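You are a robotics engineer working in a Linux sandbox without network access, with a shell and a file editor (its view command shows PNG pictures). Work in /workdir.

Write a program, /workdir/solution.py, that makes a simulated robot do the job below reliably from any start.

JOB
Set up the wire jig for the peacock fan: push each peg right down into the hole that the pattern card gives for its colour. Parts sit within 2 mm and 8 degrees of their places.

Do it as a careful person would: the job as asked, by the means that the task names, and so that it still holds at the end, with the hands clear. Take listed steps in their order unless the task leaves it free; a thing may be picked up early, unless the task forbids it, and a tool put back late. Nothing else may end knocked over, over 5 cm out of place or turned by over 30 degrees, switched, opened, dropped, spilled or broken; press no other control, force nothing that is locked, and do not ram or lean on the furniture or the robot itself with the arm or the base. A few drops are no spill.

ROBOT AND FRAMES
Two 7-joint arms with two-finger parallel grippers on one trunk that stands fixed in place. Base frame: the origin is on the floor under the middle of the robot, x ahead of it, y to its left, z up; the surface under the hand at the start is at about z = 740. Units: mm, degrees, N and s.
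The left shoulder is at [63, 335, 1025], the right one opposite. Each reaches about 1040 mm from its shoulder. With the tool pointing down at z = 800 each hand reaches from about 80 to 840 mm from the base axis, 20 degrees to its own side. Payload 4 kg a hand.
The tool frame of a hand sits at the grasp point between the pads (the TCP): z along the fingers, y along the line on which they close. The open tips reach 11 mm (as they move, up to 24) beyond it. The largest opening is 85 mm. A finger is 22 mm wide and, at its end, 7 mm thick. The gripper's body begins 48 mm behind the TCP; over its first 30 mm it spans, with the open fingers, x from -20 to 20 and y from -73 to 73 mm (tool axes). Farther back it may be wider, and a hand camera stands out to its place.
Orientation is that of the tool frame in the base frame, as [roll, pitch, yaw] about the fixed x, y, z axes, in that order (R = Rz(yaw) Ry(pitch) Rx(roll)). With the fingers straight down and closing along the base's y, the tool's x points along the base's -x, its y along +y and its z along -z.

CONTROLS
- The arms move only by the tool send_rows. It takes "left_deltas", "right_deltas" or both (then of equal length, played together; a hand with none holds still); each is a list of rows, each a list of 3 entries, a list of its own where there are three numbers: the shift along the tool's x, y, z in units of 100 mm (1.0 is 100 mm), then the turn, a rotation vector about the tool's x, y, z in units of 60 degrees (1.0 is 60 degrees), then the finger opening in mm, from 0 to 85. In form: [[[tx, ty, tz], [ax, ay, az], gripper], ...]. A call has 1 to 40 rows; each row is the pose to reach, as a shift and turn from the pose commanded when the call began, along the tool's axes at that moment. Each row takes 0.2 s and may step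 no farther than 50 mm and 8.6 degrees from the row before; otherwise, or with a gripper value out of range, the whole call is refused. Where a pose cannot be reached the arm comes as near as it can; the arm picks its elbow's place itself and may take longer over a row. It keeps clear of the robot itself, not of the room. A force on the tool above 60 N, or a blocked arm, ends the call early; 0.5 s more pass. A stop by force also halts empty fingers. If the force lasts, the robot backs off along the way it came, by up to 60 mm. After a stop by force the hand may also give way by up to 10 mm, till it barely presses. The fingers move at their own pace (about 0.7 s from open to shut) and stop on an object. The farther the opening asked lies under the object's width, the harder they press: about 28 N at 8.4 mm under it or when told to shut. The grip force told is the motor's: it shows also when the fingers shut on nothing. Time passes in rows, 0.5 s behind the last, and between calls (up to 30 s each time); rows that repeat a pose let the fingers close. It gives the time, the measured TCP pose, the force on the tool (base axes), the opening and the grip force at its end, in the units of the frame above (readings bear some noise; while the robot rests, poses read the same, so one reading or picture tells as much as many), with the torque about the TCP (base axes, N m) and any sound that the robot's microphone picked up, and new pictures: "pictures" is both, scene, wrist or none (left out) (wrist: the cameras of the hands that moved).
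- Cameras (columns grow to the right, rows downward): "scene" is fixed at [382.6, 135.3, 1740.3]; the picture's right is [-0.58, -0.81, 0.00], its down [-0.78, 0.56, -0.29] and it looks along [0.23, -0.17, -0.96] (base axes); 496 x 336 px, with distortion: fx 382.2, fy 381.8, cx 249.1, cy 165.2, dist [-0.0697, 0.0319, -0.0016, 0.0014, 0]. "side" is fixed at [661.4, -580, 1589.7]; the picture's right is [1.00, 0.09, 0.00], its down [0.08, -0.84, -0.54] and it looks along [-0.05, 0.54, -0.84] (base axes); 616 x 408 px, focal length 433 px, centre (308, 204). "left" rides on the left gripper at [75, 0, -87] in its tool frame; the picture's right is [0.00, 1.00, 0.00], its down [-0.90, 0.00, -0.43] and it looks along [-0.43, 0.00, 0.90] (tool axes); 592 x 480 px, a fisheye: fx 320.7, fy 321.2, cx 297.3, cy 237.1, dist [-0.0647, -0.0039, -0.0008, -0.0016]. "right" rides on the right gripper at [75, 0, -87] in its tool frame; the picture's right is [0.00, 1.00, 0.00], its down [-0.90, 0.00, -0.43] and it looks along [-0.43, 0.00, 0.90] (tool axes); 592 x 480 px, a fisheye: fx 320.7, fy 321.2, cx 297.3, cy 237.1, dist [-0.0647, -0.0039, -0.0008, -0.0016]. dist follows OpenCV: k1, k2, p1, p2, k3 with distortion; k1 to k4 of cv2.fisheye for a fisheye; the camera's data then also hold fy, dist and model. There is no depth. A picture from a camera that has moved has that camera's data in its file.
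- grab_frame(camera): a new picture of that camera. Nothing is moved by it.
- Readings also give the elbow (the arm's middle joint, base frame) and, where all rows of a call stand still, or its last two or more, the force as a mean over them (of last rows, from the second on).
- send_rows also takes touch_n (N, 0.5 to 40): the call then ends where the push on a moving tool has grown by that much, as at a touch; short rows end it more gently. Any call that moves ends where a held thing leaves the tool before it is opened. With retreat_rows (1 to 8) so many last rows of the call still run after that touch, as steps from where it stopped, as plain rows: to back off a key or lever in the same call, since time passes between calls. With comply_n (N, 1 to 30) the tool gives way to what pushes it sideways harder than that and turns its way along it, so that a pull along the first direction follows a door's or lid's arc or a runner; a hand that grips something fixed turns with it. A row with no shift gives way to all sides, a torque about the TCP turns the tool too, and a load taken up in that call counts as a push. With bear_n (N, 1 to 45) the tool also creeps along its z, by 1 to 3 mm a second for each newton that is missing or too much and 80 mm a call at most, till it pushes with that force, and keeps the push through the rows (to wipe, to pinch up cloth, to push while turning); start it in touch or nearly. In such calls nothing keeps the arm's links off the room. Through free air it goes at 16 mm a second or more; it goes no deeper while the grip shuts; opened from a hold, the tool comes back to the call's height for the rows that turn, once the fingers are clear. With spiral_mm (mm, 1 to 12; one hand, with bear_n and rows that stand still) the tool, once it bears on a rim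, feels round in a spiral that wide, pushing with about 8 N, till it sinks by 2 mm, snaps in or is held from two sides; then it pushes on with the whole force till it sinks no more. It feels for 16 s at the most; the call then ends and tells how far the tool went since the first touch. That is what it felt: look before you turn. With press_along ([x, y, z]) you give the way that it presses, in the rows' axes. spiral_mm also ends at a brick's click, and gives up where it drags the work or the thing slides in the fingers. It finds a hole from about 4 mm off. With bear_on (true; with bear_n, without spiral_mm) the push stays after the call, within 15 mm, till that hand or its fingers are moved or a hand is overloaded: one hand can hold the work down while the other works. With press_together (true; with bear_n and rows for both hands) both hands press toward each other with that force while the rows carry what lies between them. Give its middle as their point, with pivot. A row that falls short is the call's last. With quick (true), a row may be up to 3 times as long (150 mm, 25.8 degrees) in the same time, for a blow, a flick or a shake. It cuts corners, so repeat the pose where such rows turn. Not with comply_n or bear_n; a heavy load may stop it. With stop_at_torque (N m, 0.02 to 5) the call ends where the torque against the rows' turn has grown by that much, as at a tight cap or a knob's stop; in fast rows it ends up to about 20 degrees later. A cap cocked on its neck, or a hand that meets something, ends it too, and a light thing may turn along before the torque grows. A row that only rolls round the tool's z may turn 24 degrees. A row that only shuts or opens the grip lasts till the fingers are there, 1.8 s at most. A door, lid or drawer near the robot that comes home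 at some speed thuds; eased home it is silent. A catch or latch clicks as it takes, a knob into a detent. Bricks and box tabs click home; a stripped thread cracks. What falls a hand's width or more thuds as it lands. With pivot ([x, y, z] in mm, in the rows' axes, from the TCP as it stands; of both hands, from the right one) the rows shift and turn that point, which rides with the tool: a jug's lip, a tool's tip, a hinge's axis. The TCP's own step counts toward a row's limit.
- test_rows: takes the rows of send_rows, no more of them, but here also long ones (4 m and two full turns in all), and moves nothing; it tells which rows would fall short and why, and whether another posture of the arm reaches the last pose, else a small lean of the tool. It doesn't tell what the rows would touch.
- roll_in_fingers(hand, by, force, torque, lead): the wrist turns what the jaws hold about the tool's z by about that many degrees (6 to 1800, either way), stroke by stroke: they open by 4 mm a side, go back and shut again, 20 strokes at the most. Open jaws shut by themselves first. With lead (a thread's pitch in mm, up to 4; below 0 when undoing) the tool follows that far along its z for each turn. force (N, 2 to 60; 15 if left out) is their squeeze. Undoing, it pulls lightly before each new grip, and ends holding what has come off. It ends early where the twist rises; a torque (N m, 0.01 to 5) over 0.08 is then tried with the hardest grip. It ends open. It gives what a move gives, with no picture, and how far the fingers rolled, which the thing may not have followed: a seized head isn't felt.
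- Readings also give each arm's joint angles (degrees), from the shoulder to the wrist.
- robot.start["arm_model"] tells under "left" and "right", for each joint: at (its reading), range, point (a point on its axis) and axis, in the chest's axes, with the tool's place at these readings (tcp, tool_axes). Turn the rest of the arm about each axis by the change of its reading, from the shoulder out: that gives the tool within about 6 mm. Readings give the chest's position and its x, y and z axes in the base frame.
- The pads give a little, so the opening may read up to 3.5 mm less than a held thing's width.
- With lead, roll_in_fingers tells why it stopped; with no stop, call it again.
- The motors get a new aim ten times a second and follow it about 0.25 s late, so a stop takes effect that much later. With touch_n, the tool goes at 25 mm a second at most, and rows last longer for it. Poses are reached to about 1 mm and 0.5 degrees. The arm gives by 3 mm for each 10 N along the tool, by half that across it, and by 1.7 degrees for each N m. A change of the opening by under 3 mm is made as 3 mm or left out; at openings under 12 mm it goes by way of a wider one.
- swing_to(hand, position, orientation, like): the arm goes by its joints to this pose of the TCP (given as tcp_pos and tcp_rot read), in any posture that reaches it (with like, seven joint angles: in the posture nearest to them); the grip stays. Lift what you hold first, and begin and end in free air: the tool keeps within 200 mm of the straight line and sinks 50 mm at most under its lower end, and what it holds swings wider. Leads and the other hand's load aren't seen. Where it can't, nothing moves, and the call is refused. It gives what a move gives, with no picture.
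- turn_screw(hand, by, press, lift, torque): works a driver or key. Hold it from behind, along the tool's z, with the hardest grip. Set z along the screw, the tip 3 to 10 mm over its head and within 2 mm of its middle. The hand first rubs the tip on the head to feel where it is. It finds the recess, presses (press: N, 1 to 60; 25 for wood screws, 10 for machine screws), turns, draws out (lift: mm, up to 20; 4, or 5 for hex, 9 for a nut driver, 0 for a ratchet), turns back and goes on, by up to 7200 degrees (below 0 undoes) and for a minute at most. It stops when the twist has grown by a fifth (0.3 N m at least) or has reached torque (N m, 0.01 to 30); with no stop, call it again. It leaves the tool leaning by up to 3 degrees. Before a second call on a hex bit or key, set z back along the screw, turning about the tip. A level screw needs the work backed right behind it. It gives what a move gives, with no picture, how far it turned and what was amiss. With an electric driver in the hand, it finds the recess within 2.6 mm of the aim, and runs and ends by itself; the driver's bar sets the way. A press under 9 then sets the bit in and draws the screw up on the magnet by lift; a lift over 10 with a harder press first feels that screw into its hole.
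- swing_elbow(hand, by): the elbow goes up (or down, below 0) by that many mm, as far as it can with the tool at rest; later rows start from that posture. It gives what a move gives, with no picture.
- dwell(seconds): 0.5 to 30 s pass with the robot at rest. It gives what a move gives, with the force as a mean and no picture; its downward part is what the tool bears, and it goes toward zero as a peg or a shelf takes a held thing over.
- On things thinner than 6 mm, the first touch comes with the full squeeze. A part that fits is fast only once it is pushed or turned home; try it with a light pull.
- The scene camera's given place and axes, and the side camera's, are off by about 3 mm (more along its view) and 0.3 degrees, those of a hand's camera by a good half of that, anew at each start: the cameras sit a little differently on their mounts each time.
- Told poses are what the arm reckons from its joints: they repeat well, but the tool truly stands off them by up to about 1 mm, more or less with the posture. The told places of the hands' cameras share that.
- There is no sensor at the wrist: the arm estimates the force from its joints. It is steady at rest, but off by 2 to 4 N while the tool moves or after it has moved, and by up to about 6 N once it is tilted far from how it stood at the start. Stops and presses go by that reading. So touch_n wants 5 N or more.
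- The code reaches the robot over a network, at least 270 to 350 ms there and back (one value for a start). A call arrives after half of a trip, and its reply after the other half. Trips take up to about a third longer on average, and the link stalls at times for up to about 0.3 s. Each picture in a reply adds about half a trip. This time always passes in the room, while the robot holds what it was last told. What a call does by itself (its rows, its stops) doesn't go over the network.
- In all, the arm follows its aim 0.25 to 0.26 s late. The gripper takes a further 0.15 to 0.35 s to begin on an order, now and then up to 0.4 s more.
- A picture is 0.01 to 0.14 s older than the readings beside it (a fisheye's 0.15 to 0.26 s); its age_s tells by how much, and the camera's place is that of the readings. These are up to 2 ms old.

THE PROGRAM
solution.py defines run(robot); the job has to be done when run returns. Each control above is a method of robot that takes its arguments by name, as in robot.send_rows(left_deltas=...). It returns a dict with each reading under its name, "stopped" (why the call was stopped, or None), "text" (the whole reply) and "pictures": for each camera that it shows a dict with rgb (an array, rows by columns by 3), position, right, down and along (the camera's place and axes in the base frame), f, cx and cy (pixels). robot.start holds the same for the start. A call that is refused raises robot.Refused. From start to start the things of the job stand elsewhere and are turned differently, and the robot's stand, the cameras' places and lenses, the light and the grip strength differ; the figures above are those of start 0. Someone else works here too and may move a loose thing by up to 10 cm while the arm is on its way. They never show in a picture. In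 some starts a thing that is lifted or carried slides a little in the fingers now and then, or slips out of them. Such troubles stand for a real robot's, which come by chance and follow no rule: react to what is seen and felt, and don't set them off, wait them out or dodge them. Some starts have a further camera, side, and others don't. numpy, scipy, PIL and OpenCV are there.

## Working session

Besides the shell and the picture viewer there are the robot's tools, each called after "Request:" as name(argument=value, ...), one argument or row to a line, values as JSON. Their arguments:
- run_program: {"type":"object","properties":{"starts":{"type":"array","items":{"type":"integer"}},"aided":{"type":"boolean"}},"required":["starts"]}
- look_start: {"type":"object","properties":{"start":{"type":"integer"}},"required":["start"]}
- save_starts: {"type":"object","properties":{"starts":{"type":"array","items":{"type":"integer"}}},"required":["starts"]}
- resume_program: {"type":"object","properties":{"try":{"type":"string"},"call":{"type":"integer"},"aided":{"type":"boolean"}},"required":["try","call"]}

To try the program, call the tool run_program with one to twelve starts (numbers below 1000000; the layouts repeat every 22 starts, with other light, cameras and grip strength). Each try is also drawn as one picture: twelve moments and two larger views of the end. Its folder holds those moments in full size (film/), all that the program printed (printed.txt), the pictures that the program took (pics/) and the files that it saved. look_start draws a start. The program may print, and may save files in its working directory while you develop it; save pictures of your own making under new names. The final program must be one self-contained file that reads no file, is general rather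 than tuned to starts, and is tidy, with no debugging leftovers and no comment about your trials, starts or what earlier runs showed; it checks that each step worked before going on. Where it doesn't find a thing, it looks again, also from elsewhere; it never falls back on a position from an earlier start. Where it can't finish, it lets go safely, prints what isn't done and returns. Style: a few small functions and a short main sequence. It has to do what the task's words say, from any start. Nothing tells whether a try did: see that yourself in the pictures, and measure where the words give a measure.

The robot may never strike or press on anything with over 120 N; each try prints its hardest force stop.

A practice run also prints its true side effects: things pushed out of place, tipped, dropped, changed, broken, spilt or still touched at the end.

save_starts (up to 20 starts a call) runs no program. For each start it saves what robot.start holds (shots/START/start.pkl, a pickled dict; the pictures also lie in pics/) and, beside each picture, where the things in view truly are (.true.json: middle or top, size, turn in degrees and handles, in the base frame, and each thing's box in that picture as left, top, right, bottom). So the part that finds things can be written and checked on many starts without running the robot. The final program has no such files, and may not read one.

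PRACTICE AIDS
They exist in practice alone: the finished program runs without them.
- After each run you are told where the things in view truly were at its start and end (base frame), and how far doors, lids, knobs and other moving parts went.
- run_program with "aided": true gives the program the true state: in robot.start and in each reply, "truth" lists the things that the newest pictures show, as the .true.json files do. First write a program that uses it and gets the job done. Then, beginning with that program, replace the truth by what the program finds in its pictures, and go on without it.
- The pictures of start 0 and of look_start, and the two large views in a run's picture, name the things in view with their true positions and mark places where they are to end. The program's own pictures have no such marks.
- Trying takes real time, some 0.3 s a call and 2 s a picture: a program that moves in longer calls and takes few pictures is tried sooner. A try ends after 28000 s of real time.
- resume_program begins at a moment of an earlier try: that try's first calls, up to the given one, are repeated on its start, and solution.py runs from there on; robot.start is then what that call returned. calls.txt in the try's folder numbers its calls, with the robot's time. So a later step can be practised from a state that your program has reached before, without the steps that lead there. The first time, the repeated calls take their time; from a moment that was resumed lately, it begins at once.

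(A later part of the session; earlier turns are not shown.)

```bash
cd /workdir && cat src/e_plan.py src/f_steps.py
```

```text
# ---------------------------------------------------------------- planning

@dataclass
class Reach:
    """A pose at which the fingers take or leave the peg, their opening there, and the peg in the tool's frame."""
    pose: Pose
    opening: float
    held: Peg
    peg: Peg


def span(held):
    """How far apart the peg keeps the pads."""
    return 2 * HALF_BODY + PIN if abs(held.axis[1]) > 0.9 else 2 * held.radius


def side_holds(colour, slants):
    """Ways to hold a body that slants from the fingers by those angles: cost, peg in the tool's frame, and how
    far the fingertips stand out from its middle, along its axis and across it."""
    for slant, shift, depth in product(np.radians(slants), np.arange(-10, 11.0), np.arange(-10, 10.0)):
        axis, centre = np.array([-np.sin(slant), 0, np.cos(slant)]), np.array([shift, 0, TIP + depth])
        line = centre + np.outer(np.arange(0.25 - HALF_BODY, HALF_BODY, 0.5), axis)
        contact = np.sum((abs(line[:, 0]) < 10.5) & (line[:, 2] < TIP - 1)) / 2
        if contact >= 6:
            corners = np.array([(-11, 0, TIP), (11, 0, TIP)]) - centre
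            along, across = (corners @ axis).max(), (corners @ unit(UP - axis * axis[2])).max()
            yield 30 / contact + 0.01 * shift**2, Peg(colour, centre, axis), along, across


@lru_cache
def setting_holds(colour):
    """Holds that are firm enough to push a peg home, with the fingertips clear of the jig."""
    return [(cost + 3 * abs(held.axis[0]), held) for cost, held, along, _ in side_holds(colour, (15, 25))
            if along <= HALF_BODY - 4.5]


@lru_cache
def standing_holds(colour):
    """Holds in which a peg can be stood on its pin."""
    return [(cost + abs(held.axis[0]), held) for cost, held, along, _ in side_holds(colour, (15, 25, 35, 45))
            if along <= HALF_BODY + 3]


@lru_cache
def laying_holds(colour):
    """Holds in which a peg can be laid on the table: by its sides or else by its ends."""
    slants = [way * slant for way in (1, -1) for slant in (60, 70, 80, 90, 100, 110, 120, 135)]
    sides = [(cost + 2 * abs(held.axis[2]), held) for cost, held, _, across in side_holds(colour, slants)
             if across <= RADIUS[colour] - 1]
    ends = [(5 + 4 / depth + abs(shift) / 4, Peg(colour, np.array([shift, -way * PIN / 2, TIP - depth]), np.array([0.0, way, 0])))
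            for way, shift, depth in product((1, -1), (-6, -3, 0, 3, 6), (3, 4, 5, 6, 8))]
    return sides + ends


def strain(arm, positions, axes):
    """How awkward the poses are for the arm; infinite where they are out of the question."""
    stretch = norm(positions - WRIST * axes[..., 2] - arm.shoulder, axis=-1)
    outward = heading(arm.bearing(positions))
    twist, sideways = abs(np.angle(flat(axes[..., 0]) / outward, deg=True)), abs((flat(axes[..., 2]) / outward).imag)
    cost = twist / 90 + 3 * sideways + 5 * abs(axes[..., 2, 1]) + np.maximum(stretch - 680, 0) / 20 + np.maximum(330 - stretch, 0) / 30
    return np.where((stretch > 270) & (stretch < 724) & (axes[..., 2, 2] < -0.65) & (twist < 165), cost, np.inf)


def reaches(arm, room, relief, pegs, holds, slack=0.0, limit=np.inf):
    """Yields, best first, the ways to have one of the (cost, peg) in one of the (cost, hold) with the hand clear."""
    if not pegs:
        return
    (peg_costs, pegs), (hold_costs, holds) = zip(*pegs), zip(*holds)
    spins = Rotation.from_rotvec(np.outer(np.arange(0, 360, 7.5), UP), degrees=True).as_matrix()
    axes = (frames(np.array([peg.axis for peg in pegs]))[:, None, None] @ spins[:, None]
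            @ frames(np.array([held.axis for held in holds]), -UP).transpose(0, 2, 1))
    positions = (np.array([peg.centre for peg in pegs])[:, None, None]
                 - np.einsum("pshij,hj->pshi", axes, np.array([held.centre for held in holds])))
    costs = strain(arm, positions, axes)
    costs = np.where(costs < limit, costs, np.inf) + np.array(peg_costs)[:, None, None] + hold_costs
    costs = costs[..., None] + [fit[3] for fit in FITS]
    done = set()
    for p, s, h, f in zip(*np.unravel_index(np.argsort(costs, axis=None)[:np.isfinite(costs).sum()], costs.shape)):
        key, pose, opening = (p, s, *holds[h].axis), Pose(positions[p, s, h], axes[p, s, h]), span(holds[h]) + FITS[f][0]
        if key not in done and room.headroom(relief[f], pose.position + hand_points(opening) @ pose.axes.T) + slack >= FITS[f][2]:
            done.add(key)
            yield Reach(pose, opening, holds[h], pegs[p])


def has_room(room, relief, peg):
    return room.headroom(relief[-1], peg.parts()[0]) > -1


def seats(arm, room, relief, held):
    """Yields the ways to set the held peg; holes on the arm's own side and far from it come first."""
    pegs = [room.seat(hole) for hole in room.open_holes(held.colour)]
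    pegs = [(-(arm.side * peg.centre[1] + 0.6 * peg.centre[0]) / 25, peg) for peg in pegs if has_room(room, relief, peg)]
    return reaches(arm, room, relief, pegs, [(0, held)], slack=2)


def free_spots(arm, room, relief):
    """Places on the table near the robot with nothing around them."""
    around = np.outer((0, 15, 30, 45), heading(np.arange(0, 360, 20))).ravel()
    spots = [complex(x, arm.side * y) for x, y in product(range(370, 531, 40), range(70, 371, 60))]
    return [spot for spot in spots if room.headroom(relief[0], at_level(spot + around, TABLE)) >= 0]


def stands(arm, room, relief, held):
    """Yields the ways to stand the held peg on its pin on the table."""
    pegs = [(0, Peg(held.colour, at_level(spot, TABLE + HALF_BODY + PIN), -UP)) for spot in free_spots(arm, room, relief)]
    return reaches(arm, room, relief, pegs, [(0, held)], slack=3)


def rests(arm, room, relief, held):
    """Yields the ways to lay the held peg on the table, at best so that it can be stood up from there."""
    body = hand_points(OPEN)[hand_points(OPEN)[:, 2] < -20] - (0, 0, TIP)
    pegs = []
    for spot, turn in product(free_spots(arm, room, relief), range(-180, 180, 15)):
        centre = at_level(spot, TABLE + held.radius)
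        yaw = arm.bearing(centre) + turn
        axes = tool_axes(yaw, -45)
        cramped = room.headroom(relief[0], centre + body @ axes.T) < 4
        cost = min(strain(arm, centre - TIP * axes[:, 2], axes) + abs(turn) / 60 + 8 * cramped, 8 + abs(turn) / 60)
        pegs.append((cost, Peg(held.colour, centre, at_level(-heading(yaw), 0))))
    return reaches(arm, room, relief, pegs, [(0, held)], slack=3)


def route(arm, room, relief, start, goal, opening, held=None):
    """Poses that lead from the start to the goal, or to the nearest free pose above it, over everything."""
    points = np.concatenate([hand_points(opening), *(held.parts() if held else [])])
    heights = np.maximum(relief[0], BLOCK_TOP + 2 * HALF_BODY) + 15
    path = arm.steps(start, goal, 10)
    lacks = [max(-room.headroom(heights, pose.position + points @ pose.axes.T), 0) for pose in path]
    level = max([pose.position[2] + lack for pose, lack in zip(path, lacks) if lack], default=0)
    poses = [pose.raised(level - pose.position[2]) for pose in (start, goal) if level > pose.position[2] + 1]
    return poses + [goal.raised(lacks[-1])]


def foresee_reach(arm, room, relief, reach, joints, held=None):
    """The joint angles after a visit to the reach from above, or None where the arm can't follow."""
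    poses = route(arm, room, relief, arm.links(joints)[0], reach.pose.raised(HOVER), reach.opening if held else OPEN, held)
    return arm.foresee(poses + [reach.pose, reach.pose.raised(HOVER)], joints)


def choose_place(arm, room, relief, places, held, joints):
    """The best of the places for the held peg that the arm can get to, or None."""
    for place in islice(places(arm, room, relief, held), 20):
        if foresee_reach(arm, room, relief, place, joints, held) is not None:
            return place
    return None


def choose_grasp(arm, room, peg):
    """A grasp from which the peg can be set, or else put down better, and the kind of place that it is for."""
    relief = room.relief(without=peg)
    if not peg.upright:
        ways = [(standing_holds, stands, 2.5), (laying_holds, rests, np.inf), (standing_holds, stands, np.inf)]
    elif any(abs(spot - flat(peg.centre)) < 10 for spot in free_spots(arm, room, relief)):
        ways = [(setting_holds, seats, np.inf)]
    else:
        ways = [(setting_holds, seats, np.inf), (standing_holds, stands, np.inf)]
    for holds, places, limit in ways:
        for grasp in islice(reaches(arm, room, relief, [(0, peg)], holds(peg.colour), limit=limit), 30):
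            joints = foresee_reach(arm, room, relief, grasp, arm.joints)
            if joints is not None and choose_place(arm, room, relief, places, grasp.held, joints):
                return grasp, places
    raise Trouble(f"the {arm.name} hand has no way to take the {peg.colour} peg")


# ---------------------------------------------------------------- moving about and looking

def way_to(arm, room, goal):
    """The poses that lead to the goal, or None if the arm can't follow them."""
    poses = route(arm, room, room.relief(), arm.aim, goal, arm.opening, arm.held)
    return None if arm.foresee(poses) is None else poses


def travel(arm, room, goal):
    poses = way_to(arm, room, goal)
    if not poses and not arm.held:
        park(arm, room)
        poses = way_to(arm, room, goal)
    if not poses:
        raise OutOfReach(f"the {arm.name} arm can't get there")
    for pose in poses:
        if not arm.is_at(pose):
            arm.move(pose, 25 if arm.held else 45)


def park(arm, room):
    """Takes the hand out of the way and gives the arm its usual posture back."""
    upward = arm.aim.raised(max(arm.home.position[2] - arm.aim.position[2], 0))
    for pose in way_to(arm, room, arm.home) or [upward]:
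        if not arm.is_at(pose):
            arm.feel(pose, 45)
    if not arm.is_home():
        arm.go_home()


def get_ready(arms):
    """Brings both arms home; a hand that is far out comes in first, so that it swings clear of any wall."""
    for arm in arms:
        if abs(arm.pose.position[1]) > 400:
            arm.feel(Pose(arm.pose.position * (1, 0, 1) + arm.home.position * (0, 1, 0), arm.pose.axes), 45)
    for arm in arms + arms:
        if not arm.is_home():
            arm.go_home()


def views_from(arm, room, poses):
    """Yields a picture from each of the poses that the arm can get to."""
    for pose in poses:
        with suppress(OutOfReach):
            travel(arm, room, pose)
            yield arm.look()


def read_card(arms):
    """The card's place and its pattern, once two looks agree on that."""
    patterns = []
    for (x, y), arm in product(((570, 100), (570, 0), (530, 210), (510, 50)), arms):
        arm.move(Pose(np.array([x, arm.side * y, 1060.0]), tool_axes(-15 * arm.side, 55)))
        card, pattern = read_pattern(arm.look()) or (None, None)
        arm.move(arm.home)
        if pattern and pattern in patterns:
            return card, pattern
        patterns.append(pattern)
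    raise Trouble("the pattern card could not be read")


def locate_jig(arm, room):
    """Looks for the jig, first from close to where it was last, then from higher up."""
    looks = [(room.jig.centre, 190, 15), (room.jig.centre, 300, None)] if room.jig else []
    looks += [(complex(x, arm.side * y), 300, None) for x, y in ((620, 40), (540, -50), (700, 100))]
    poses = [arm.viewpoint(at_level(place, JIG_TOP), distance, lean) for place, distance, lean in looks]
    for view in views_from(arm, room, poses):
        if jig := find_jig([view], room.jig):
            room.jig = jig
            return
    raise Trouble("the jig was not found")


def calibrate(arm, room):
    """Finds how the hand's camera truly sits, by rolling the hand over the jig."""
    locate_jig(arm, room)
    middle = at_level(room.jig.centre, JIG_TOP)
    axes = tool_axes(arm.bearing(middle), 15)
    rolls = Rotation.from_rotvec(np.outer((-65, 0, 65), UP), degrees=True).as_matrix()
    views = views_from(arm, room, [Pose(middle - 150 * axes[:, 2], axes @ roll) for roll in rolls])
    views = [view for view in views if room.jig.matches(find_jig([view], room.jig), 15)]
    if len(views) > 1:
        arm.mount = mount_error(views, room.jig)
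    park(arm, room)


def survey(arms, room, shift):
    """Finds everything anew from high up; shift moves the viewpoints."""
    views = []
    for arm in arms:
        park(arm, room)
    for arm in arms:
        poses = [arm.viewpoint(at_level(place + shift, TABLE) * (1, arm.side, 1), 385, lean) for place, lean in SURVEY]
        views += views_from(arm, room, poses)
        park(arm, room)
    room.jig = find_jig(views, room.jig) or room.jig
    room.note_clutter(views)
    pegs = room.pegs_in(views)
    room.note_blocks(find_blocks(views, pegs, room.jig))
    room.pegs, room.filled = [], set()
    room.note_pegs(pegs)


def examine(arm, room, lead):
    """Looks from close by at where a peg should be, and gives it as it truly is."""
    poses = [arm.viewpoint(lead.centre, 200, aside=arm.side * aside) for aside in (40, -40, -120, -200)]
    views = list(islice(views_from(arm, room, poses), 2))
    if len(views) < 2:
        raise Trouble(f"the {arm.name} arm can't get a look at the {lead.colour} peg")
    pegs = room.pegs_in(views)
    room.note_blocks(find_blocks(views, pegs, room.jig))
    room.pegs = [peg for peg in room.pegs if peg is not lead]
    room.note_pegs([peg for peg in pegs if norm(peg.centre - lead.centre) < 130])
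    near = [peg for peg in room.pegs if peg.colour == lead.colour and norm(peg.centre - lead.centre) < 40]
    if not near:
        raise Trouble(f"the {lead.colour} peg is not where it was seen")
    return min(near, key=lambda peg: norm(peg.centre - lead.centre))


# ---------------------------------------------------------------- handling the pegs

def take(arm, room, peg, grasp):
    travel(arm, room, grasp.pose.raised(HOVER))
    seen = find_again(arm.look(), peg)
    if not seen:
        raise Trouble(f"the {peg.colour} peg is no longer where it was")
    goal = Pose(grasp.pose.position + seen.centre - peg.centre, grasp.pose.axes)
    arm.grip(grasp.opening)
    arm.move(goal.raised(40))
    if arm.feel(goal, 4, touch=7):
        if arm.height_over(goal) > 3:
            raise Trouble("the fingers met something on the way to the peg")
        arm.move(arm.aim.raised(1.5))
    held = arm.pose.relative(seen)
    room.pegs.remove(peg)
    arm.grip(span(held) - 9)
    if abs(arm.width - span(held) + 1) > 3.5:
        arm.grip(grasp.opening)
        raise Trouble(f"the fingers missed the {peg.colour} peg")
    arm.held = Peg(peg.colour, held.centre * (1, 0, 1) + grasp.held.centre * (0, 1, 0), grasp.held.axis)
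    arm.move(goal.raised(15), 5)
    arm.move(goal.raised(HOVER), 20)


def let_go(arm, opening):
    arm.held = None
    arm.grip(opening)
    arm.move(arm.aim.raised(HOVER), 20)
    arm.grip(OPEN)


def put_down(arm, room, places):
    """Lowers the held peg till it touches one of the places, and gives it as it should be there."""
    rest = choose_place(arm, room, room.relief(), places, arm.held, arm.joints)
    if not rest:
        raise Trouble(f"there is no place to put the {arm.held.colour} peg down")
    travel(arm, room, rest.pose.raised(HOVER))
    if not arm.feel(rest.pose.raised(6), 5, touch=7):
        arm.feel(rest.pose.raised(-PIN - 2), 1.2, touch=5)
    room.pegs.append(rest.peg)
    let_go(arm, rest.opening)
    return rest.peg


def push_home(arm, room):
    """Lowers the held peg into a hole for its colour, feeling for it if need be, and presses it right down."""
    locate_jig(arm, room)
    seat = choose_place(arm, room, room.relief(), seats, arm.held, arm.joints)
    if not seat:
        raise Trouble(f"no hole for the {arm.held.colour} peg can be reached")
    hole = next(hole for hole in room.pattern if room.is_seated(seat.peg, hole))
    travel(arm, room, seat.pose.raised(HOVER))
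    arm.move(seat.pose.raised(40))
    if not arm.feel(seat.pose.raised(PIN + 4), 4, touch=7):
        arm.feel(seat.pose.raised(-1), 1.5, touch=5)
    for force, search in ((10, {}), (PUSH, {"spiral_mm": 5})):
        if 4 < arm.height_over(seat.pose) < PIN + 7:
            arm.press(force, **search)
    if arm.height_over(seat.pose) > 6:
        raise Trouble(f"the {arm.held.colour} peg did not go into {hole_name(hole)}")
    arm.press(PUSH)
    let_go(arm, seat.opening)
    if not find_again(arm.look(), room.seat(hole)):
        raise Trouble(f"the {room.pattern[hole]} peg does not stand in {hole_name(hole)}")
    room.filled.add(hole)


def set_peg(arms, arm, room, peg):
    """Sets the peg, after putting it down as often as it takes to have it upright."""
    for _ in range(8):
        for each in arms:
            if each is not arm or each.is_twisted():
                park(each, room)
        peg = examine(arm, room, peg)
        grasp, places = choose_grasp(arm, room, peg)
        take(arm, room, peg, grasp)
        if places is seats:
            return push_home(arm, room)
        peg = put_down(arm, room, places)
    raise Trouble(f"the {peg.colour} peg would not stand up")


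def recover(arm, room):
    """Lifts the hand clear and puts down what it still holds: on a free spot, or else gently where it is."""
    arm.rise()
    if arm.holds():
        with suppress(Trouble):
            put_down(arm, room, stands if arm.held.axis[2] > 0.7 else rests)
    if arm.holds():
        arm.feel(arm.aim.raised(TABLE - arm.aim.position[2]), 4, touch=5)
        arm.grip(span(arm.held) + 8)
    arm.held = None
    arm.rise()
    arm.grip(OPEN)


# ---------------------------------------------------------------- the job

def next_job(arms, room, failures):
    """The arm and the peg to go on with, or None. Pegs that lie on the jig come first, then those whose holes
    will be the hardest to get at. A peg that gave trouble waits, and then gets the other arm."""
    def doubt(arm, peg):
        across = arm.side * (peg.centre[1] - room.jig.centre.imag) < 0
        return 1.5 * across + sum(arm is who and norm(peg.centre - what.centre) < 15 for who, what in failures)

    def rank(job):
        arm, peg = job
        return (doubt(arm, peg), not room.jig.covers(flat(peg.centre), JIG_HALF), room.leeway(peg.colour) > 22,
                -arm.side, not peg.upright, peg.centre[0])

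    jobs = [job for job in product(arms, room.pegs) if room.open_holes(job[1].colour) and doubt(*job) < 4]
    return min(jobs, key=rank, default=None)


def set_loose_pegs(arms, room, failures):
    while job := next_job(arms, room, failures):
        arm, peg = job
        failures.append(job)
        set_peg(arms, arm, room, peg)
        failures.pop()


def fill_jig(arms, room):
    """Surveys the table and sets what is loose, till a survey shows the jig complete or several show no way on."""
    failures, fruitless = [], 0
    for turn in range(30):
        try:
            survey(arms, room, 30 * heading(140 * turn) * (turn > 0))
            fruitless = 0 if next_job(arms, room, failures) else fruitless + 1
            if not room.open_holes() or fruitless == 4:
                return
            set_loose_pegs(arms, room, failures)
        except Trouble as trouble:
            print(f"Looking again: {trouble}.")
            for arm in arms:
                recover(arm, room)
    for arm in arms:
        park(arm, room)


def run(robot):
    arms = [Arm(robot, "left"), Arm(robot, "right")]
    try:
        get_ready(arms)
        room = Room(*read_card(arms))
        for arm in arms:
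            calibrate(arm, room)
    except Trouble as trouble:
        print(f"Not done: no peg is set, because {trouble}.")
        return
    fill_jig(arms, room)
    missing = [f"{room.pattern[hole]} in {hole_name(hole)}" for hole in room.open_holes()]
    print(f"Not done: {', '.join(missing)}." if missing else f"Done: all {len(room.pattern)} pegs stand in their holes.")
```

```bash
cd /workdir && cat dev/ed.py dev/lg.sh dev/t_off.py && ls runs | tail -20 && grep -h "Looking again" runs/011_*/printed.txt | sort | uniq -c
```

```text
def sub(path,old,new,count=1):
    p=f'/workdir/src/{path}.py'; s=open(p).read()
    assert s.count(old)==count,(path,s.count(old),old)
    open(p,'w').write(s.replace(old,new))
def between(path,start,end,new):
    p=f'/workdir/src/{path}.py'; s=open(p).read()
    i=s.index(start); j=s.index(end,i+1) if end else len(s)
    open(p,'w').write(s[:i]+new+s[j:])
#!/bin/sh
# lg.sh file from to
awk -v a=$2 -v b=$3 '{ if (match($0,/#[0-9]+\]/)) n=substr($0,RSTART+1,RLENGTH-2)+0; if (n>=a && n<=b) print }' /workdir/runs/$1/log.txt | sed -e 's/ gf [0-9.]* j \[[^]]*\]//' -e 's/stopped in row \([0-9]*\) ([a-z]* hand): the force on the tool changed.*/TOUCH \1/' -e 's/; the commanded pose.*//' -e 's/ax\[-0.0, -0.0, -1.0\]/UPR/g' -e 's/ cpu0\..*$//' -e 's/  */ /g' -e 's/send_ //' | cut -c1-${4:-240}
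import sys,re,glob,numpy as np
from scipy.spatial.transform import Rotation
for d in sorted(sum((glob.glob(f'/workdir/runs/{a}*') for a in sys.argv[1:]),[])):
    O={'l':[],'r':[]}; ctx=None
    for l in open(d+'/log.txt'):
        m=re.search(r'\] *> (\w+) (\w)',l)
        if m:
            if m.group(1)=='let_go' and ctx=='push_home': O[m.group(2)].append(f'{kind}({e[0]:.1f},{e[1]:.1f})')
            ctx=m.group(1); kind='.'
        m=re.search(r'< choose_place Reach\((\[.*?\])@.* held \w+(\[.*?\])ax(\[.*?\]) peg \w+(\[.*?\])',l)
        if m: pos,hc,ha,pc=(np.array(eval(x)) for x in m.groups())
        m=re.search(r'send_ \w \d+ (\{.*?\}) (\[.*?\]) (\S+)/(\S+)/(\S+)',l)
        if m and ctx=='push_home':
            if 'spiral' in m.group(1): kind='S'
            elif "'bear_n': 10" in m.group(1): kind='p'
            y,le,r=map(float,m.groups()[2:]); A=Rotation.from_euler('xyz',[180+r,-le,y],degrees=True).as_matrix()
            e=np.array(eval(m.group(2)))+A@(hc+16*ha)-pc
    for k in O: print(d[23:],k,' '.join(O[k]))
007_start8
007_start9
008_start0
008_start2
009_start0
009_start2
010_start0
010_start1
010_start10
010_start12
010_start3
010_start5
011_start13
011_start14
011_start15
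011_start16
011_start17
011_start18
011_start19
011_start20
      4 Looking again: the blue peg does not stand in C5.
      1 Looking again: the fingers missed the purple peg.
      1 Looking again: the fingers missed the teal peg.
      1 Looking again: the gold peg did not go into D7.
      2 Looking again: the gold peg is no longer where it was.
      1 Looking again: the gold peg is not where it was seen.
      4 Looking again: the peg slipped out.
      1 Looking again: the purple peg is no longer where it was.
      1 Looking again: the teal peg did not go into D9.
      1 Looking again: the teal peg did not go into G5.
```

```bash
cd /workdir && cat dev/z_debug.py && timeout 100 python3 dev/t_off.py 011 | head -130
```

```text
# ================= development log
import time as _time, pickle as _pickle, traceback as _tb
_F = open("log.txt", "w")
_S = {"t": 0, "truth": {}, "n": 0, "pics": [], "arms": {}, "meta": [], "depth": 0}
def _log(*a):
    print(f"[{_S['t']:.0f} #{_S['n']}]" + "  " * _S["depth"], *a, file=_F, flush=True)
def _p(x):
    if isinstance(x, Peg): return f"{x.colour}{np.round(x.centre,1).tolist()}ax{np.round(x.axis,2).tolist()}"
    if isinstance(x, Pose):
        r = Rotation.from_matrix(x.axes).as_euler("xyz", degrees=True)
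        return f"{np.round(x.position,1).tolist()}@{r[2]:.0f}/{-r[1]:.0f}/{wrapped(r[0]-180):.0f}"
    if isinstance(x, Reach): return f"Reach({_p(x.pose)} op{x.opening:.0f} held {_p(x.held)} peg {_p(x.peg)})"
    if isinstance(x, Arm): return x.name
    if isinstance(x, Board): return f"Board({np.round(x.centre,1)},{np.angle(x.turn,deg=True):.1f})"
    if isinstance(x, (tuple, list)): return "(" + ", ".join(map(_p, x[:16])) + ")"
    if isinstance(x, (Room, View)): return ""
    if isinstance(x, np.ndarray): return str(np.round(x, 2).tolist()) if x.size < 10 else "arr"
    if callable(x): return x.__name__
    return str(x)[:80]
def _plain(x):
    if isinstance(x, (Peg, Pose, Board)): return (type(x).__name__, dict(vars(x)))
    if isinstance(x, list): return [_plain(v) for v in x]
    return x
def _dump(name, a):
    arm, room = a[:2]
    _pickle.dump({"start": {k: v for k, v in arm.robot.start.items() if k != "pictures"}, "arm": {k: _plain(getattr(arm, k)) for k in "name joints aim pose opening held mount width".split()},
                  "room": {k: _plain(getattr(room, k)) for k in "card pattern jig blocks pegs filled".split()}, "clutter": np.packbits(room.clutter),
                  "args": [_plain(x) if not callable(x) else x.__name__ for x in a[2:]]}, open(f"state_{name}_{_S['n']}.pkl", "wb"))
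def _wrap(name, args=True):
    f = globals()[name]
    def g(*a, **k):
        if args: _log(">", name, *map(_p, a))
        _S["depth"] += 1; t = _time.process_time()
        try: r = f(*a, **k)
        except Exception as e:
            _S["depth"] -= 1; _log("!!", name, repr(e))
            if name in ("choose_grasp", "travel", "push_home", "put_down"): _dump(name, a)
            raise
        _S["depth"] -= 1
        if r is not None or (not args and name != "travel"): _log("<", name, _p(r), f"cpu{_time.process_time()-t:.1f}")
        if name in ("survey",):
            room = a[1]; _log("ROOM", _p(room.jig), _p(room.blocks), sorted(room.filled), _p(room.card))
            for peg in room.pegs: _log("   ", _p(peg))
            cv2.imwrite(f"relief{_S['n']}.png", np.clip((room.relief()[3] - 740) * 3, 0, 255).astype(np.uint8)[::-1].T[::-1, :])
        return r
    g.__name__ = name
    globals()[name] = g
for _n in "calibrate survey examine take put_down hover_over_hole push_home recover let_go".split():
    if _n in globals(): _wrap(_n)
for _n in "travel choose_grasp find_again find_jig mount_error find_blocks choose_place".split():
    if _n in globals(): _wrap(_n, False)
class _Robot:
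    def __init__(s, r): s.r = r; s.start = r.start; s.Refused = r.Refused
    def __getattr__(s, name):
        def call(**k):
            _S["n"] += 1
            o = getattr(s.r, name)(**k)
            _S["t"] = o.get("time", _S["t"])
            if name == "grab_frame":
                arm = _S["arms"].get(k["camera"])
                if arm and arm.held:
                    e = arm.pose.carry(arm.held); c = e.centre + 5 * e.axis
                    T = [t for t in o.get("truth") or [] if t["name"] == "jig peg" and t["size"][0] == 2 * e.radius and norm(t["centre"] - c) < 30]
                    for t in T: _log("HELD", e.colour, "true-est tool", np.round((t["centre"] - c) @ arm.pose.axes, 1).tolist(), "base", np.round(t["centre"] - c, 1).tolist(), "tilt", t["tilt"], "est", round(np.degrees(np.arccos(np.clip(-e.axis[2], -1, 1)))))
                _S["meta"].append(arm and {k: _plain(getattr(arm, k)) for k in "pose opening held mount width".split()})
                _S["pics"].append((_S["n"], k["camera"], o["pictures"][k["camera"]], o.get("truth")))
                _log("pic", len(_S["pics"]) - 1, k["camera"])
                for t in o.get("truth") or []:
                    if _S["truth"].get(t["name"] + str(t["centre"])) is None:
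                        _S["truth"][t["name"] + str(t["centre"])] = 1
                        _log("      TRUE", t["name"], t.get("size",[0])[0], t["centre"], "yaw", t.get("yaw"), "tilt", t.get("tilt"))
            else:
                h = k.get("hand") or ("left" if "left_deltas" in k else "right")
                rows = k.get(h + "_deltas", [])
                opts = {a: b for a, b in k.items() if a.endswith(("_n", "_mm"))}
                r = o[h + "_tcp_rot"]
                extra = [l for l in o["text"].split("\n") if not l.startswith(("left_", "right_", "chest", "time", "left joints", "right joints")) and l.strip()]
                _log(name[:5], h[0], len(rows), opts or "", o[h + "_tcp_pos"], f"{r[2]:.1f}/{-r[1]:.1f}/{wrapped(r[0]-180):.1f}", "F", o[h + "_ft_force"], "w", o[h + "_grip_width"],
                     "gf", o[h + "_gripper_force"], "j", np.round(o[h + "_joint angles"]).astype(int).tolist(), extra or "")
            return o
        return call
_init = Arm.__init__
def _arm_init(s, robot, name): _init(s, robot, name); _S["arms"][name] = s
Arm.__init__ = _arm_init
_run = run
def run(robot):
    try: _run(_Robot(robot))
    except Exception:
        _log(_tb.format_exc()); print(_tb.format_exc()[-600:])
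    finally:
        _pickle.dump(_S["pics"], open("pics.pkl", "wb")); _pickle.dump(_S["meta"], open("meta.pkl", "wb"))
13 l .(0.0,-0.3) p(0.4,0.3) .(0.5,-0.2) S(0.7,-0.2) .(0.5,0.2) .(0.7,0.1) .(0.1,-0.0)
13 r .(0.3,-0.1) .(1.1,0.6) .(0.4,0.5) .(1.2,0.7) .(1.7,0.9) .(1.0,1.1) .(0.4,0.2)
14 l .(1.2,0.1) .(-0.2,-0.4) .(0.4,-0.1) .(0.0,-0.2) .(0.6,-0.3) .(0.9,0.4) S(-0.1,-0.5)
14 r S(0.7,-0.9) .(1.2,-0.4) S(0.8,-0.8) S(0.9,-0.9) p(0.7,-0.5) .(1.5,-0.0) S(-0.1,-1.1)
15 l .(1.0,-0.2) p(1.0,-0.8) p(0.2,0.2) S(0.6,-1.8) .(0.5,-0.5) .(0.1,-0.1) p(0.0,0.1)
15 r .(0.7,0.5) .(0.9,0.5) p(0.3,-0.7) .(1.3,0.5) .(0.4,0.2) .(0.9,0.4) p(0.4,-0.2)
16 l S(1.3,-0.8) S(2.0,-1.0) .(1.7,-0.4) p(1.3,-0.9) .(0.8,-0.2) .(0.6,-0.2) .(1.0,-0.7)
16 r .(1.9,0.9) .(1.4,1.6) S(2.8,2.3) S(2.3,2.4) .(1.3,1.2) .(0.6,1.2) S(0.3,1.3)
17 l .(0.6,-0.2) .(-0.1,-0.2) .(0.3,-0.3) .(0.6,-0.8) .(0.8,-0.6) S(-0.0,-0.6) S(0.3,-0.6)
17 r S(2.3,-0.3) S(0.7,-1.3) S(2.1,-0.9) p(0.5,-0.7) .(1.1,-0.7) .(1.0,-0.1) .(0.4,-0.4)
18 l .(0.3,-0.1) p(0.8,-0.5) .(1.0,-0.3) .(0.9,-0.8) .(0.8,-0.5) .(0.6,-0.5) .(0.0,-0.3)
18 r S(0.5,1.1) p(0.5,1.2) p(0.4,1.2) .(1.2,0.9) S(0.1,1.4) .(-0.6,0.6) .(0.1,0.6)
19 l p(0.8,-0.4) S(0.5,-0.6) .(0.6,-0.1) .(1.0,-0.8) p(0.6,1.0) p(0.4,-1.0) p(-0.1,-0.0)
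19 r S(2.8,1.9) p(0.7,1.8) p(0.3,1.2) .(1.3,1.4) p(0.3,0.6) .(0.1,1.1) S(0.3,0.9)
20 l .(1.3,0.7) .(1.8,-0.4) .(0.5,-0.3) p(0.7,0.2) .(0.2,0.5) .(0.1,0.2) .(0.4,0.2)
20 r .(0.4,0.2) .(0.5,0.2) .(0.5,0.1) .(0.3,-0.1) .(0.9,-0.0) .(0.3,0.7) .(0.5,-0.0)
```

```bash
cd /workdir && grep -n "!! take\|!! examine\|!! push_home\|!! put_down" runs/011_*/log.txt | cut -c1-200
```

```text
runs/011_start13/log.txt:397:[411 #232] !! push_home Trouble('the blue peg does not stand in C5')
runs/011_start14/log.txt:180:[182 #93] !! take Trouble('the gold peg is no longer where it was')
runs/011_start14/log.txt:315:[312 #171] !! push_home Trouble('the peg slipped out')
runs/011_start14/log.txt:379:[367 #205] !! put_down Trouble('the peg slipped out')
runs/011_start14/log.txt:649:[635 #369] !! push_home Trouble('the blue peg does not stand in C5')
runs/011_start14/log.txt:986:[1002 #578] !! push_home Trouble('the teal peg did not go into G5')
runs/011_start16/log.txt:125:[134 #63] !! push_home Trouble('the peg slipped out')
runs/011_start17/log.txt:268:[306 #152] !! push_home Trouble('the gold peg did not go into D7')
runs/011_start17/log.txt:854:[938 #512] !! take Trouble('the fingers missed the purple peg')
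runs/011_start17/log.txt:911:[992 #547] !! put_down Trouble('the peg slipped out')
runs/011_start18/log.txt:404:[427 #233] !! push_home Trouble('the blue peg does not stand in C5')
runs/011_start18/log.txt:795:[861 #473] !! push_home Trouble('the teal peg did not go into D9')
runs/011_start18/log.txt:855:[925 #511] !! take Trouble('the fingers missed the teal peg')
runs/011_start19/log.txt:232:[251 #128] !! take Trouble('the gold peg is no longer where it was')
runs/011_start19/log.txt:467:[491 #268] !! take Trouble('the purple peg is no longer where it was')
runs/011_start19/log.txt:1044:[1124 #624] !! examine Trouble('the gold peg is not where it was seen')
runs/011_start20/log.txt:292:[297 #166] !! push_home Trouble('the blue peg does not stand in C5')
```

```bash
cd /workdir && dev/lg.sh 011_start17 500 560 220 | grep -v "TRUE wire\|TRUE peg block\|TRUE pattern" | head -120
```

```text
[919 #500] pic 103 right
[919 #500] TRUE jig peg 22.0 [728.0, -82.0, 760.0] yaw 104.0 tilt 0
[919 #500] < find_again teal[726.9, -80.5, 765.0]UPR
[919 #500] > examine right purple[730.7, -355.1, 761.0]UPR
[920 #501] r 1 [724.5, -82.7, 860.8] 22.5/17.8/-0.2 F [-1.6, -2.9, -1.2] w 85.0 
[922 #502] r 7 [671.0, -392.1, 860.6] -1.7/25.4/0.3 F [-1.8, -3.4, 0.1] w 85.0 
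[922 #503] pic 104 right
[924 #504] r 2 [674.0, -314.7, 847.8] -1.7/25.4/-0.1 F [-2.5, -3.4, 0.1] w 85.0 
[924 #505] pic 105 right
[924 #505] < find_blocks (Board((684.5-262.4j),90.1))
[924 #505] < examine purple[731.0, -354.7, 761.0]UPR
[924 #505] < choose_place Reach([636.4, -80.7, 788.3]@23/15/0 op29 held purple[-4.0, 0.0, 23.0]ax[-0.26, 0.0, 0.97] peg purple[638.3, -79.9, 765.0]UPR)
[924 #505] < choose_grasp (Reach([728.9, -354.7, 784.3]@0/15/0 op29 held purple[-4.0, 0.0, 23.0]ax[-0.26, 0.0, 0.97] peg purple[731.0, -354.7, 761.0]UPR), seats)
[924 #505] > take right purple[731.0, -354.7, 761.0]UPR Reach([728.9, -354.7, 784.3]@0/15/0 op29 held purple[-4.0, 0.0, 23.0]ax[-0.26, 0.0, 0.97] peg purple[731.0, -354.7, 761.0]UPR)
[927 #506] r 2 [728.3, -355.1, 840.4] 0.1/14.9/0.0 F [-2.0, -4.8, 0.8] w 85.0 
[927 #507] pic 106 right
[927 #507] < find_again purple[731.9, -354.6, 761.0]UPR
[930 #508] r 3 [728.3, -355.0, 840.1] 0.1/14.9/0.0 F [-2.0, -4.8, 0.9] w 28.9 
[931 #509] r 1 [729.7, -354.3, 824.1] 0.1/14.9/-0.1 F [-1.9, -3.4, 0.6] w 28.9 
[934 #510] r 10 {'touch_n': 7} [729.6, -355.0, 784.3] 0.1/14.8/-0.1 F [-0.1, -3.9, 0.8] w 28.9 
[936 #511] r 3 [729.4, -355.0, 784.1] 0.1/14.9/-0.1 F [-0.2, -3.9, 0.8] w 7.4 
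[938 #512] r 3 [729.4, -355.0, 784.1] 0.1/14.9/-0.1 F [-0.1, -3.9, 0.7] w 28.9 
[938 #512] !! take Trouble('the fingers missed the purple peg')
[938 #512] > recover left 
[938 #512] > recover right 
[939 #513] r 3 [730.3, -354.9, 840.1] 0.0/15.0/0.0 F [-0.7, -3.5, 0.6] w 28.9 
[940 #514] r 1 [729.3, -355.2, 849.5] 0.0/15.0/0.0 F [-2.5, -2.5, 1.2] w 28.9 
[942 #515] r 3 [729.3, -355.1, 849.9] 0.0/15.0/0.0 F [-2.5, -2.5, 1.2] w 84.6 
[942 #515] > survey (left, right) (5.209445330007899-29.544232590366242j)
[946 #516] r 8 [430.4, -334.1, 948.6] 0.0/0.3/-0.1 F [-1.2, -3.5, 0.1] w 84.6 
[947 #517] l 3 [361.0, 340.7, 1022.5] 1.3/4.9/0.2 F [1.1, -0.3, -0.4] w 85.0 
[947 #518] pic 107 left
[947 #518] TRUE jig peg 17.0 [805.0, -389.0, 749.0] yaw 72.0 tilt 90
[950 #519] l 6 [614.6, 348.2, 1010.8] 1.7/24.7/-0.1 F [0.7, 0.2, -0.5] w 85.0 
[950 #520] pic 108 left
[952 #521] l 6 [619.6, 100.9, 1011.2] -22.7/24.8/0.5 F [1.8, 0.0, -0.3] w 85.0 
[952 #522] pic 109 left
[955 #523] l 5 [406.3, 132.5, 1021.1] -30.2/15.2/0.0 F [1.5, -0.2, 0.1] w 85.0 
[955 #524] pic 110 left
[958 #525] l 6 [430.3, 336.3, 949.5] 0.0/-0.1/-0.3 F [-0.2, 0.2, 0.4] w 85.0 
[959 #526] r 3 [361.7, -340.5, 1021.8] -1.0/5.3/0.0 F [-2.4, -3.1, 1.5] w 84.6 
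[959 #527] pic 111 right
[963 #528] r 6 [613.2, -348.9, 1010.8] -1.4/25.0/0.0 F [-1.7, -3.8, 0.2] w 84.6 
[963 #529] pic 112 right
[965 #530] r 6 [620.1, -102.2, 1010.7] 22.3/25.0/0.0 F [-0.5, -3.5, -0.8] w 84.6 
[965 #531] pic 113 right
[968 #532] r 5 [407.7, -132.3, 1021.0] 30.3/14.8/0.3 F [-2.6, -2.3, 2.6] w 84.6 
[968 #533] pic 114 right
[971 #534] r 6 [430.5, -335.8, 950.0] 0.0/-0.0/0.0 F [-0.4, -3.0, 0.8] w 84.6 
[971 #534] < find_jig Board((684.5-15.2j),-90.2)
[971 #534] < find_blocks (Board((677+219.9j),86.2), Board((684.4-262.9j),89.9))
[971 #534] ROOM Board((684.5-15.2j),-90.2) (Board((677+219.9j),86.2), Board((684.4-262.9j),89.9)) [3, 10, 22, 27, 29, 33, 39, 41, 46, 52] Board((849.7-41.2j),-91.6)
[971 #534] teal[731.1, -158.6, 751.0]ax[0.03, -1.0, -0.0]
[971 #534] purple[619.8, -157.0, 748.5]ax[0.07, -1.0, -0.0]
[971 #534] teal[548.6, -294.7, 751.0]ax[1.0, -0.02, -0.0]
[971 #534] purple[809.8, -388.9, 748.5]ax[-0.95, 0.33, 0.0]
[971 #534] > examine right teal[548.6, -294.7, 751.0]ax[1.0, -0.02, -0.0]
[974 #535] r 3 [510.4, -337.1, 846.9] 4.8/15.3/-0.1 F [-0.9, -3.9, 1.2] w 84.6 
[974 #536] pic 115 right
[975 #537] r 2 [503.6, -258.2, 847.3] 4.7/15.5/-0.2 F [-1.5, -4.6, 0.6] w 84.6 
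[975 #538] pic 116 right
[975 #538] < find_blocks ()
[975 #538] < examine teal[548.7, -295.0, 751.0]ax[1.0, -0.02, -0.0]
[975 #538] < choose_place Reach([370.0, -190.0, 767.0]@-140/-0/-0 op34 held teal[0.0, 0.0, 16.0]ax[1.0, 0.0, 0.0] peg teal[370.0, -190.0, 751.0]ax[-0.76, -0.64, 0.0])
[975 #538] < choose_grasp (Reach([548.7, -295.0, 767.0]@-1/-0/-0 op34 held teal[0.0, 0.0, 16.0]ax[1.0, 0.0, 0.0] peg teal[548.7, -295.0, 751.0]ax[1.0, -0.02, -0.0]), rests)
[975 #538] > take right teal[548.7, -295.0, 751.0]ax[1.0, -0.02, -0.0] Reach([548.7, -295.0, 767.0]@-1/-0/-0 op34 held teal[0.0, 0.0, 16.0]ax[1.0, 0.0, 0.0] peg teal[548.7, -295.0, 751.0]ax[1.0, -0.02, -0.0])
[978 #539] r 3 [548.8, -294.8, 822.1] -1.2/-0.0/0.3 F [0.8, -4.4, -1.0] w 84.6 
[978 #540] pic 117 right
[978 #540] < find_again teal[548.8, -295.2, 751.0]ax[1.0, -0.02, -0.0]
[980 #541] r 3 [548.8, -295.1, 822.5] -1.2/0.3/0.2 F [0.6, -4.6, -0.3] w 34.3 
[982 #542] r 1 [549.4, -295.2, 806.4] -0.6/-0.0/0.2 F [-0.1, -3.3, 0.7] w 34.3 
[984 #543] r 10 {'touch_n': 7} [548.8, -295.1, 766.6] -1.1/0.1/0.2 F [0.3, -3.4, 0.8] w 34.3 
[986 #544] r 3 [548.8, -295.2, 766.9] -1.1/0.1/0.2 F [0.4, -3.3, 1.1] w 21.4 
[988 #545] r 4 [548.4, -295.4, 782.0] -1.2/-0.0/0.2 F [-3.2, -2.9, -0.8] w 21.4 
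[989 #546] r 3 [549.6, -295.0, 822.2] -1.2/-0.3/-0.2 F [-0.2, -4.1, 1.4] w 21.4 
[989 #546] > put_down right rests
[989 #546] < choose_place Reach([370.0, -190.0, 766.6]@-170/-0/-0 op34 held teal[-0.0, 0.0, 15.6]ax[1.0, 0.0, 0.0] peg teal[370.0, -190.0, 751.0]ax[-0.98, -0.18, 0.0])
[992 #547] r 30 [487.4, -260.1, 821.9] 64.6/-0.0/-0.4 F [0.2, -4.6, 0.5] w 12.5 ['stopped in row 11 (right hand): the held thing left the tool
[992 #547] !! travel Trouble('the peg slipped out')
[992 #547] !! put_down Trouble('the peg slipped out')
[992 #547] > recover left 
[992 #547] > recover right 
[994 #548] r 2 [487.1, -259.8, 850.1] 64.5/-0.0/-0.4 F [0.7, -4.1, 0.6] w 12.5 
[996 #549] r 3 [487.2, -259.6, 850.0] 64.5/-0.0/-0.4 F [0.6, -4.1, 0.5] w 85.0 
[996 #549] > survey (left, right) (14.999999999999991+25.980762113533164j)
[999 #550] r 11 [430.6, -335.3, 950.1] -0.1/0.1/-0.2 F [0.1, -3.6, 1.3] w 85.0 
[1001 #551] l 3 [370.3, 399.6, 1022.4] 11.9/5.4/-0.4 F [1.4, -0.5, -0.5] w 85.0 
[1001 #552] pic 118 left
[1001 #552] TRUE jig peg 22.0 [501.0, -200.0, 751.0] yaw -105.0 tilt 91
[1003 #553] l 6 [624.4, 396.2, 1010.2] 6.0/24.6/-0.2 F [1.6, -0.2, -0.6] w 85.0 
[1003 #554] pic 119 left
[1006 #555] l 6 [627.3, 150.2, 1010.6] -17.9/24.8/0.4 F [2.8, 0.4, -0.6] w 85.0 
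[1006 #556] pic 120 left
[1009 #557] l 5 [414.7, 183.8, 1019.8] -22.6/15.3/0.0 F [1.8, -0.5, 0.1] w 85.0 
[1009 #558] pic 121 left
[1012 #559] l 5 [430.5, 334.9, 948.6] 0.0/-0.0/-0.3 F [0.0, 0.3, -0.6] w 85.0 
[1013 #560] r 3 [369.7, -399.3, 1023.4] -11.6/5.1/0.2 F [-1.5, -1.3, 0.7] w 85.0 
```

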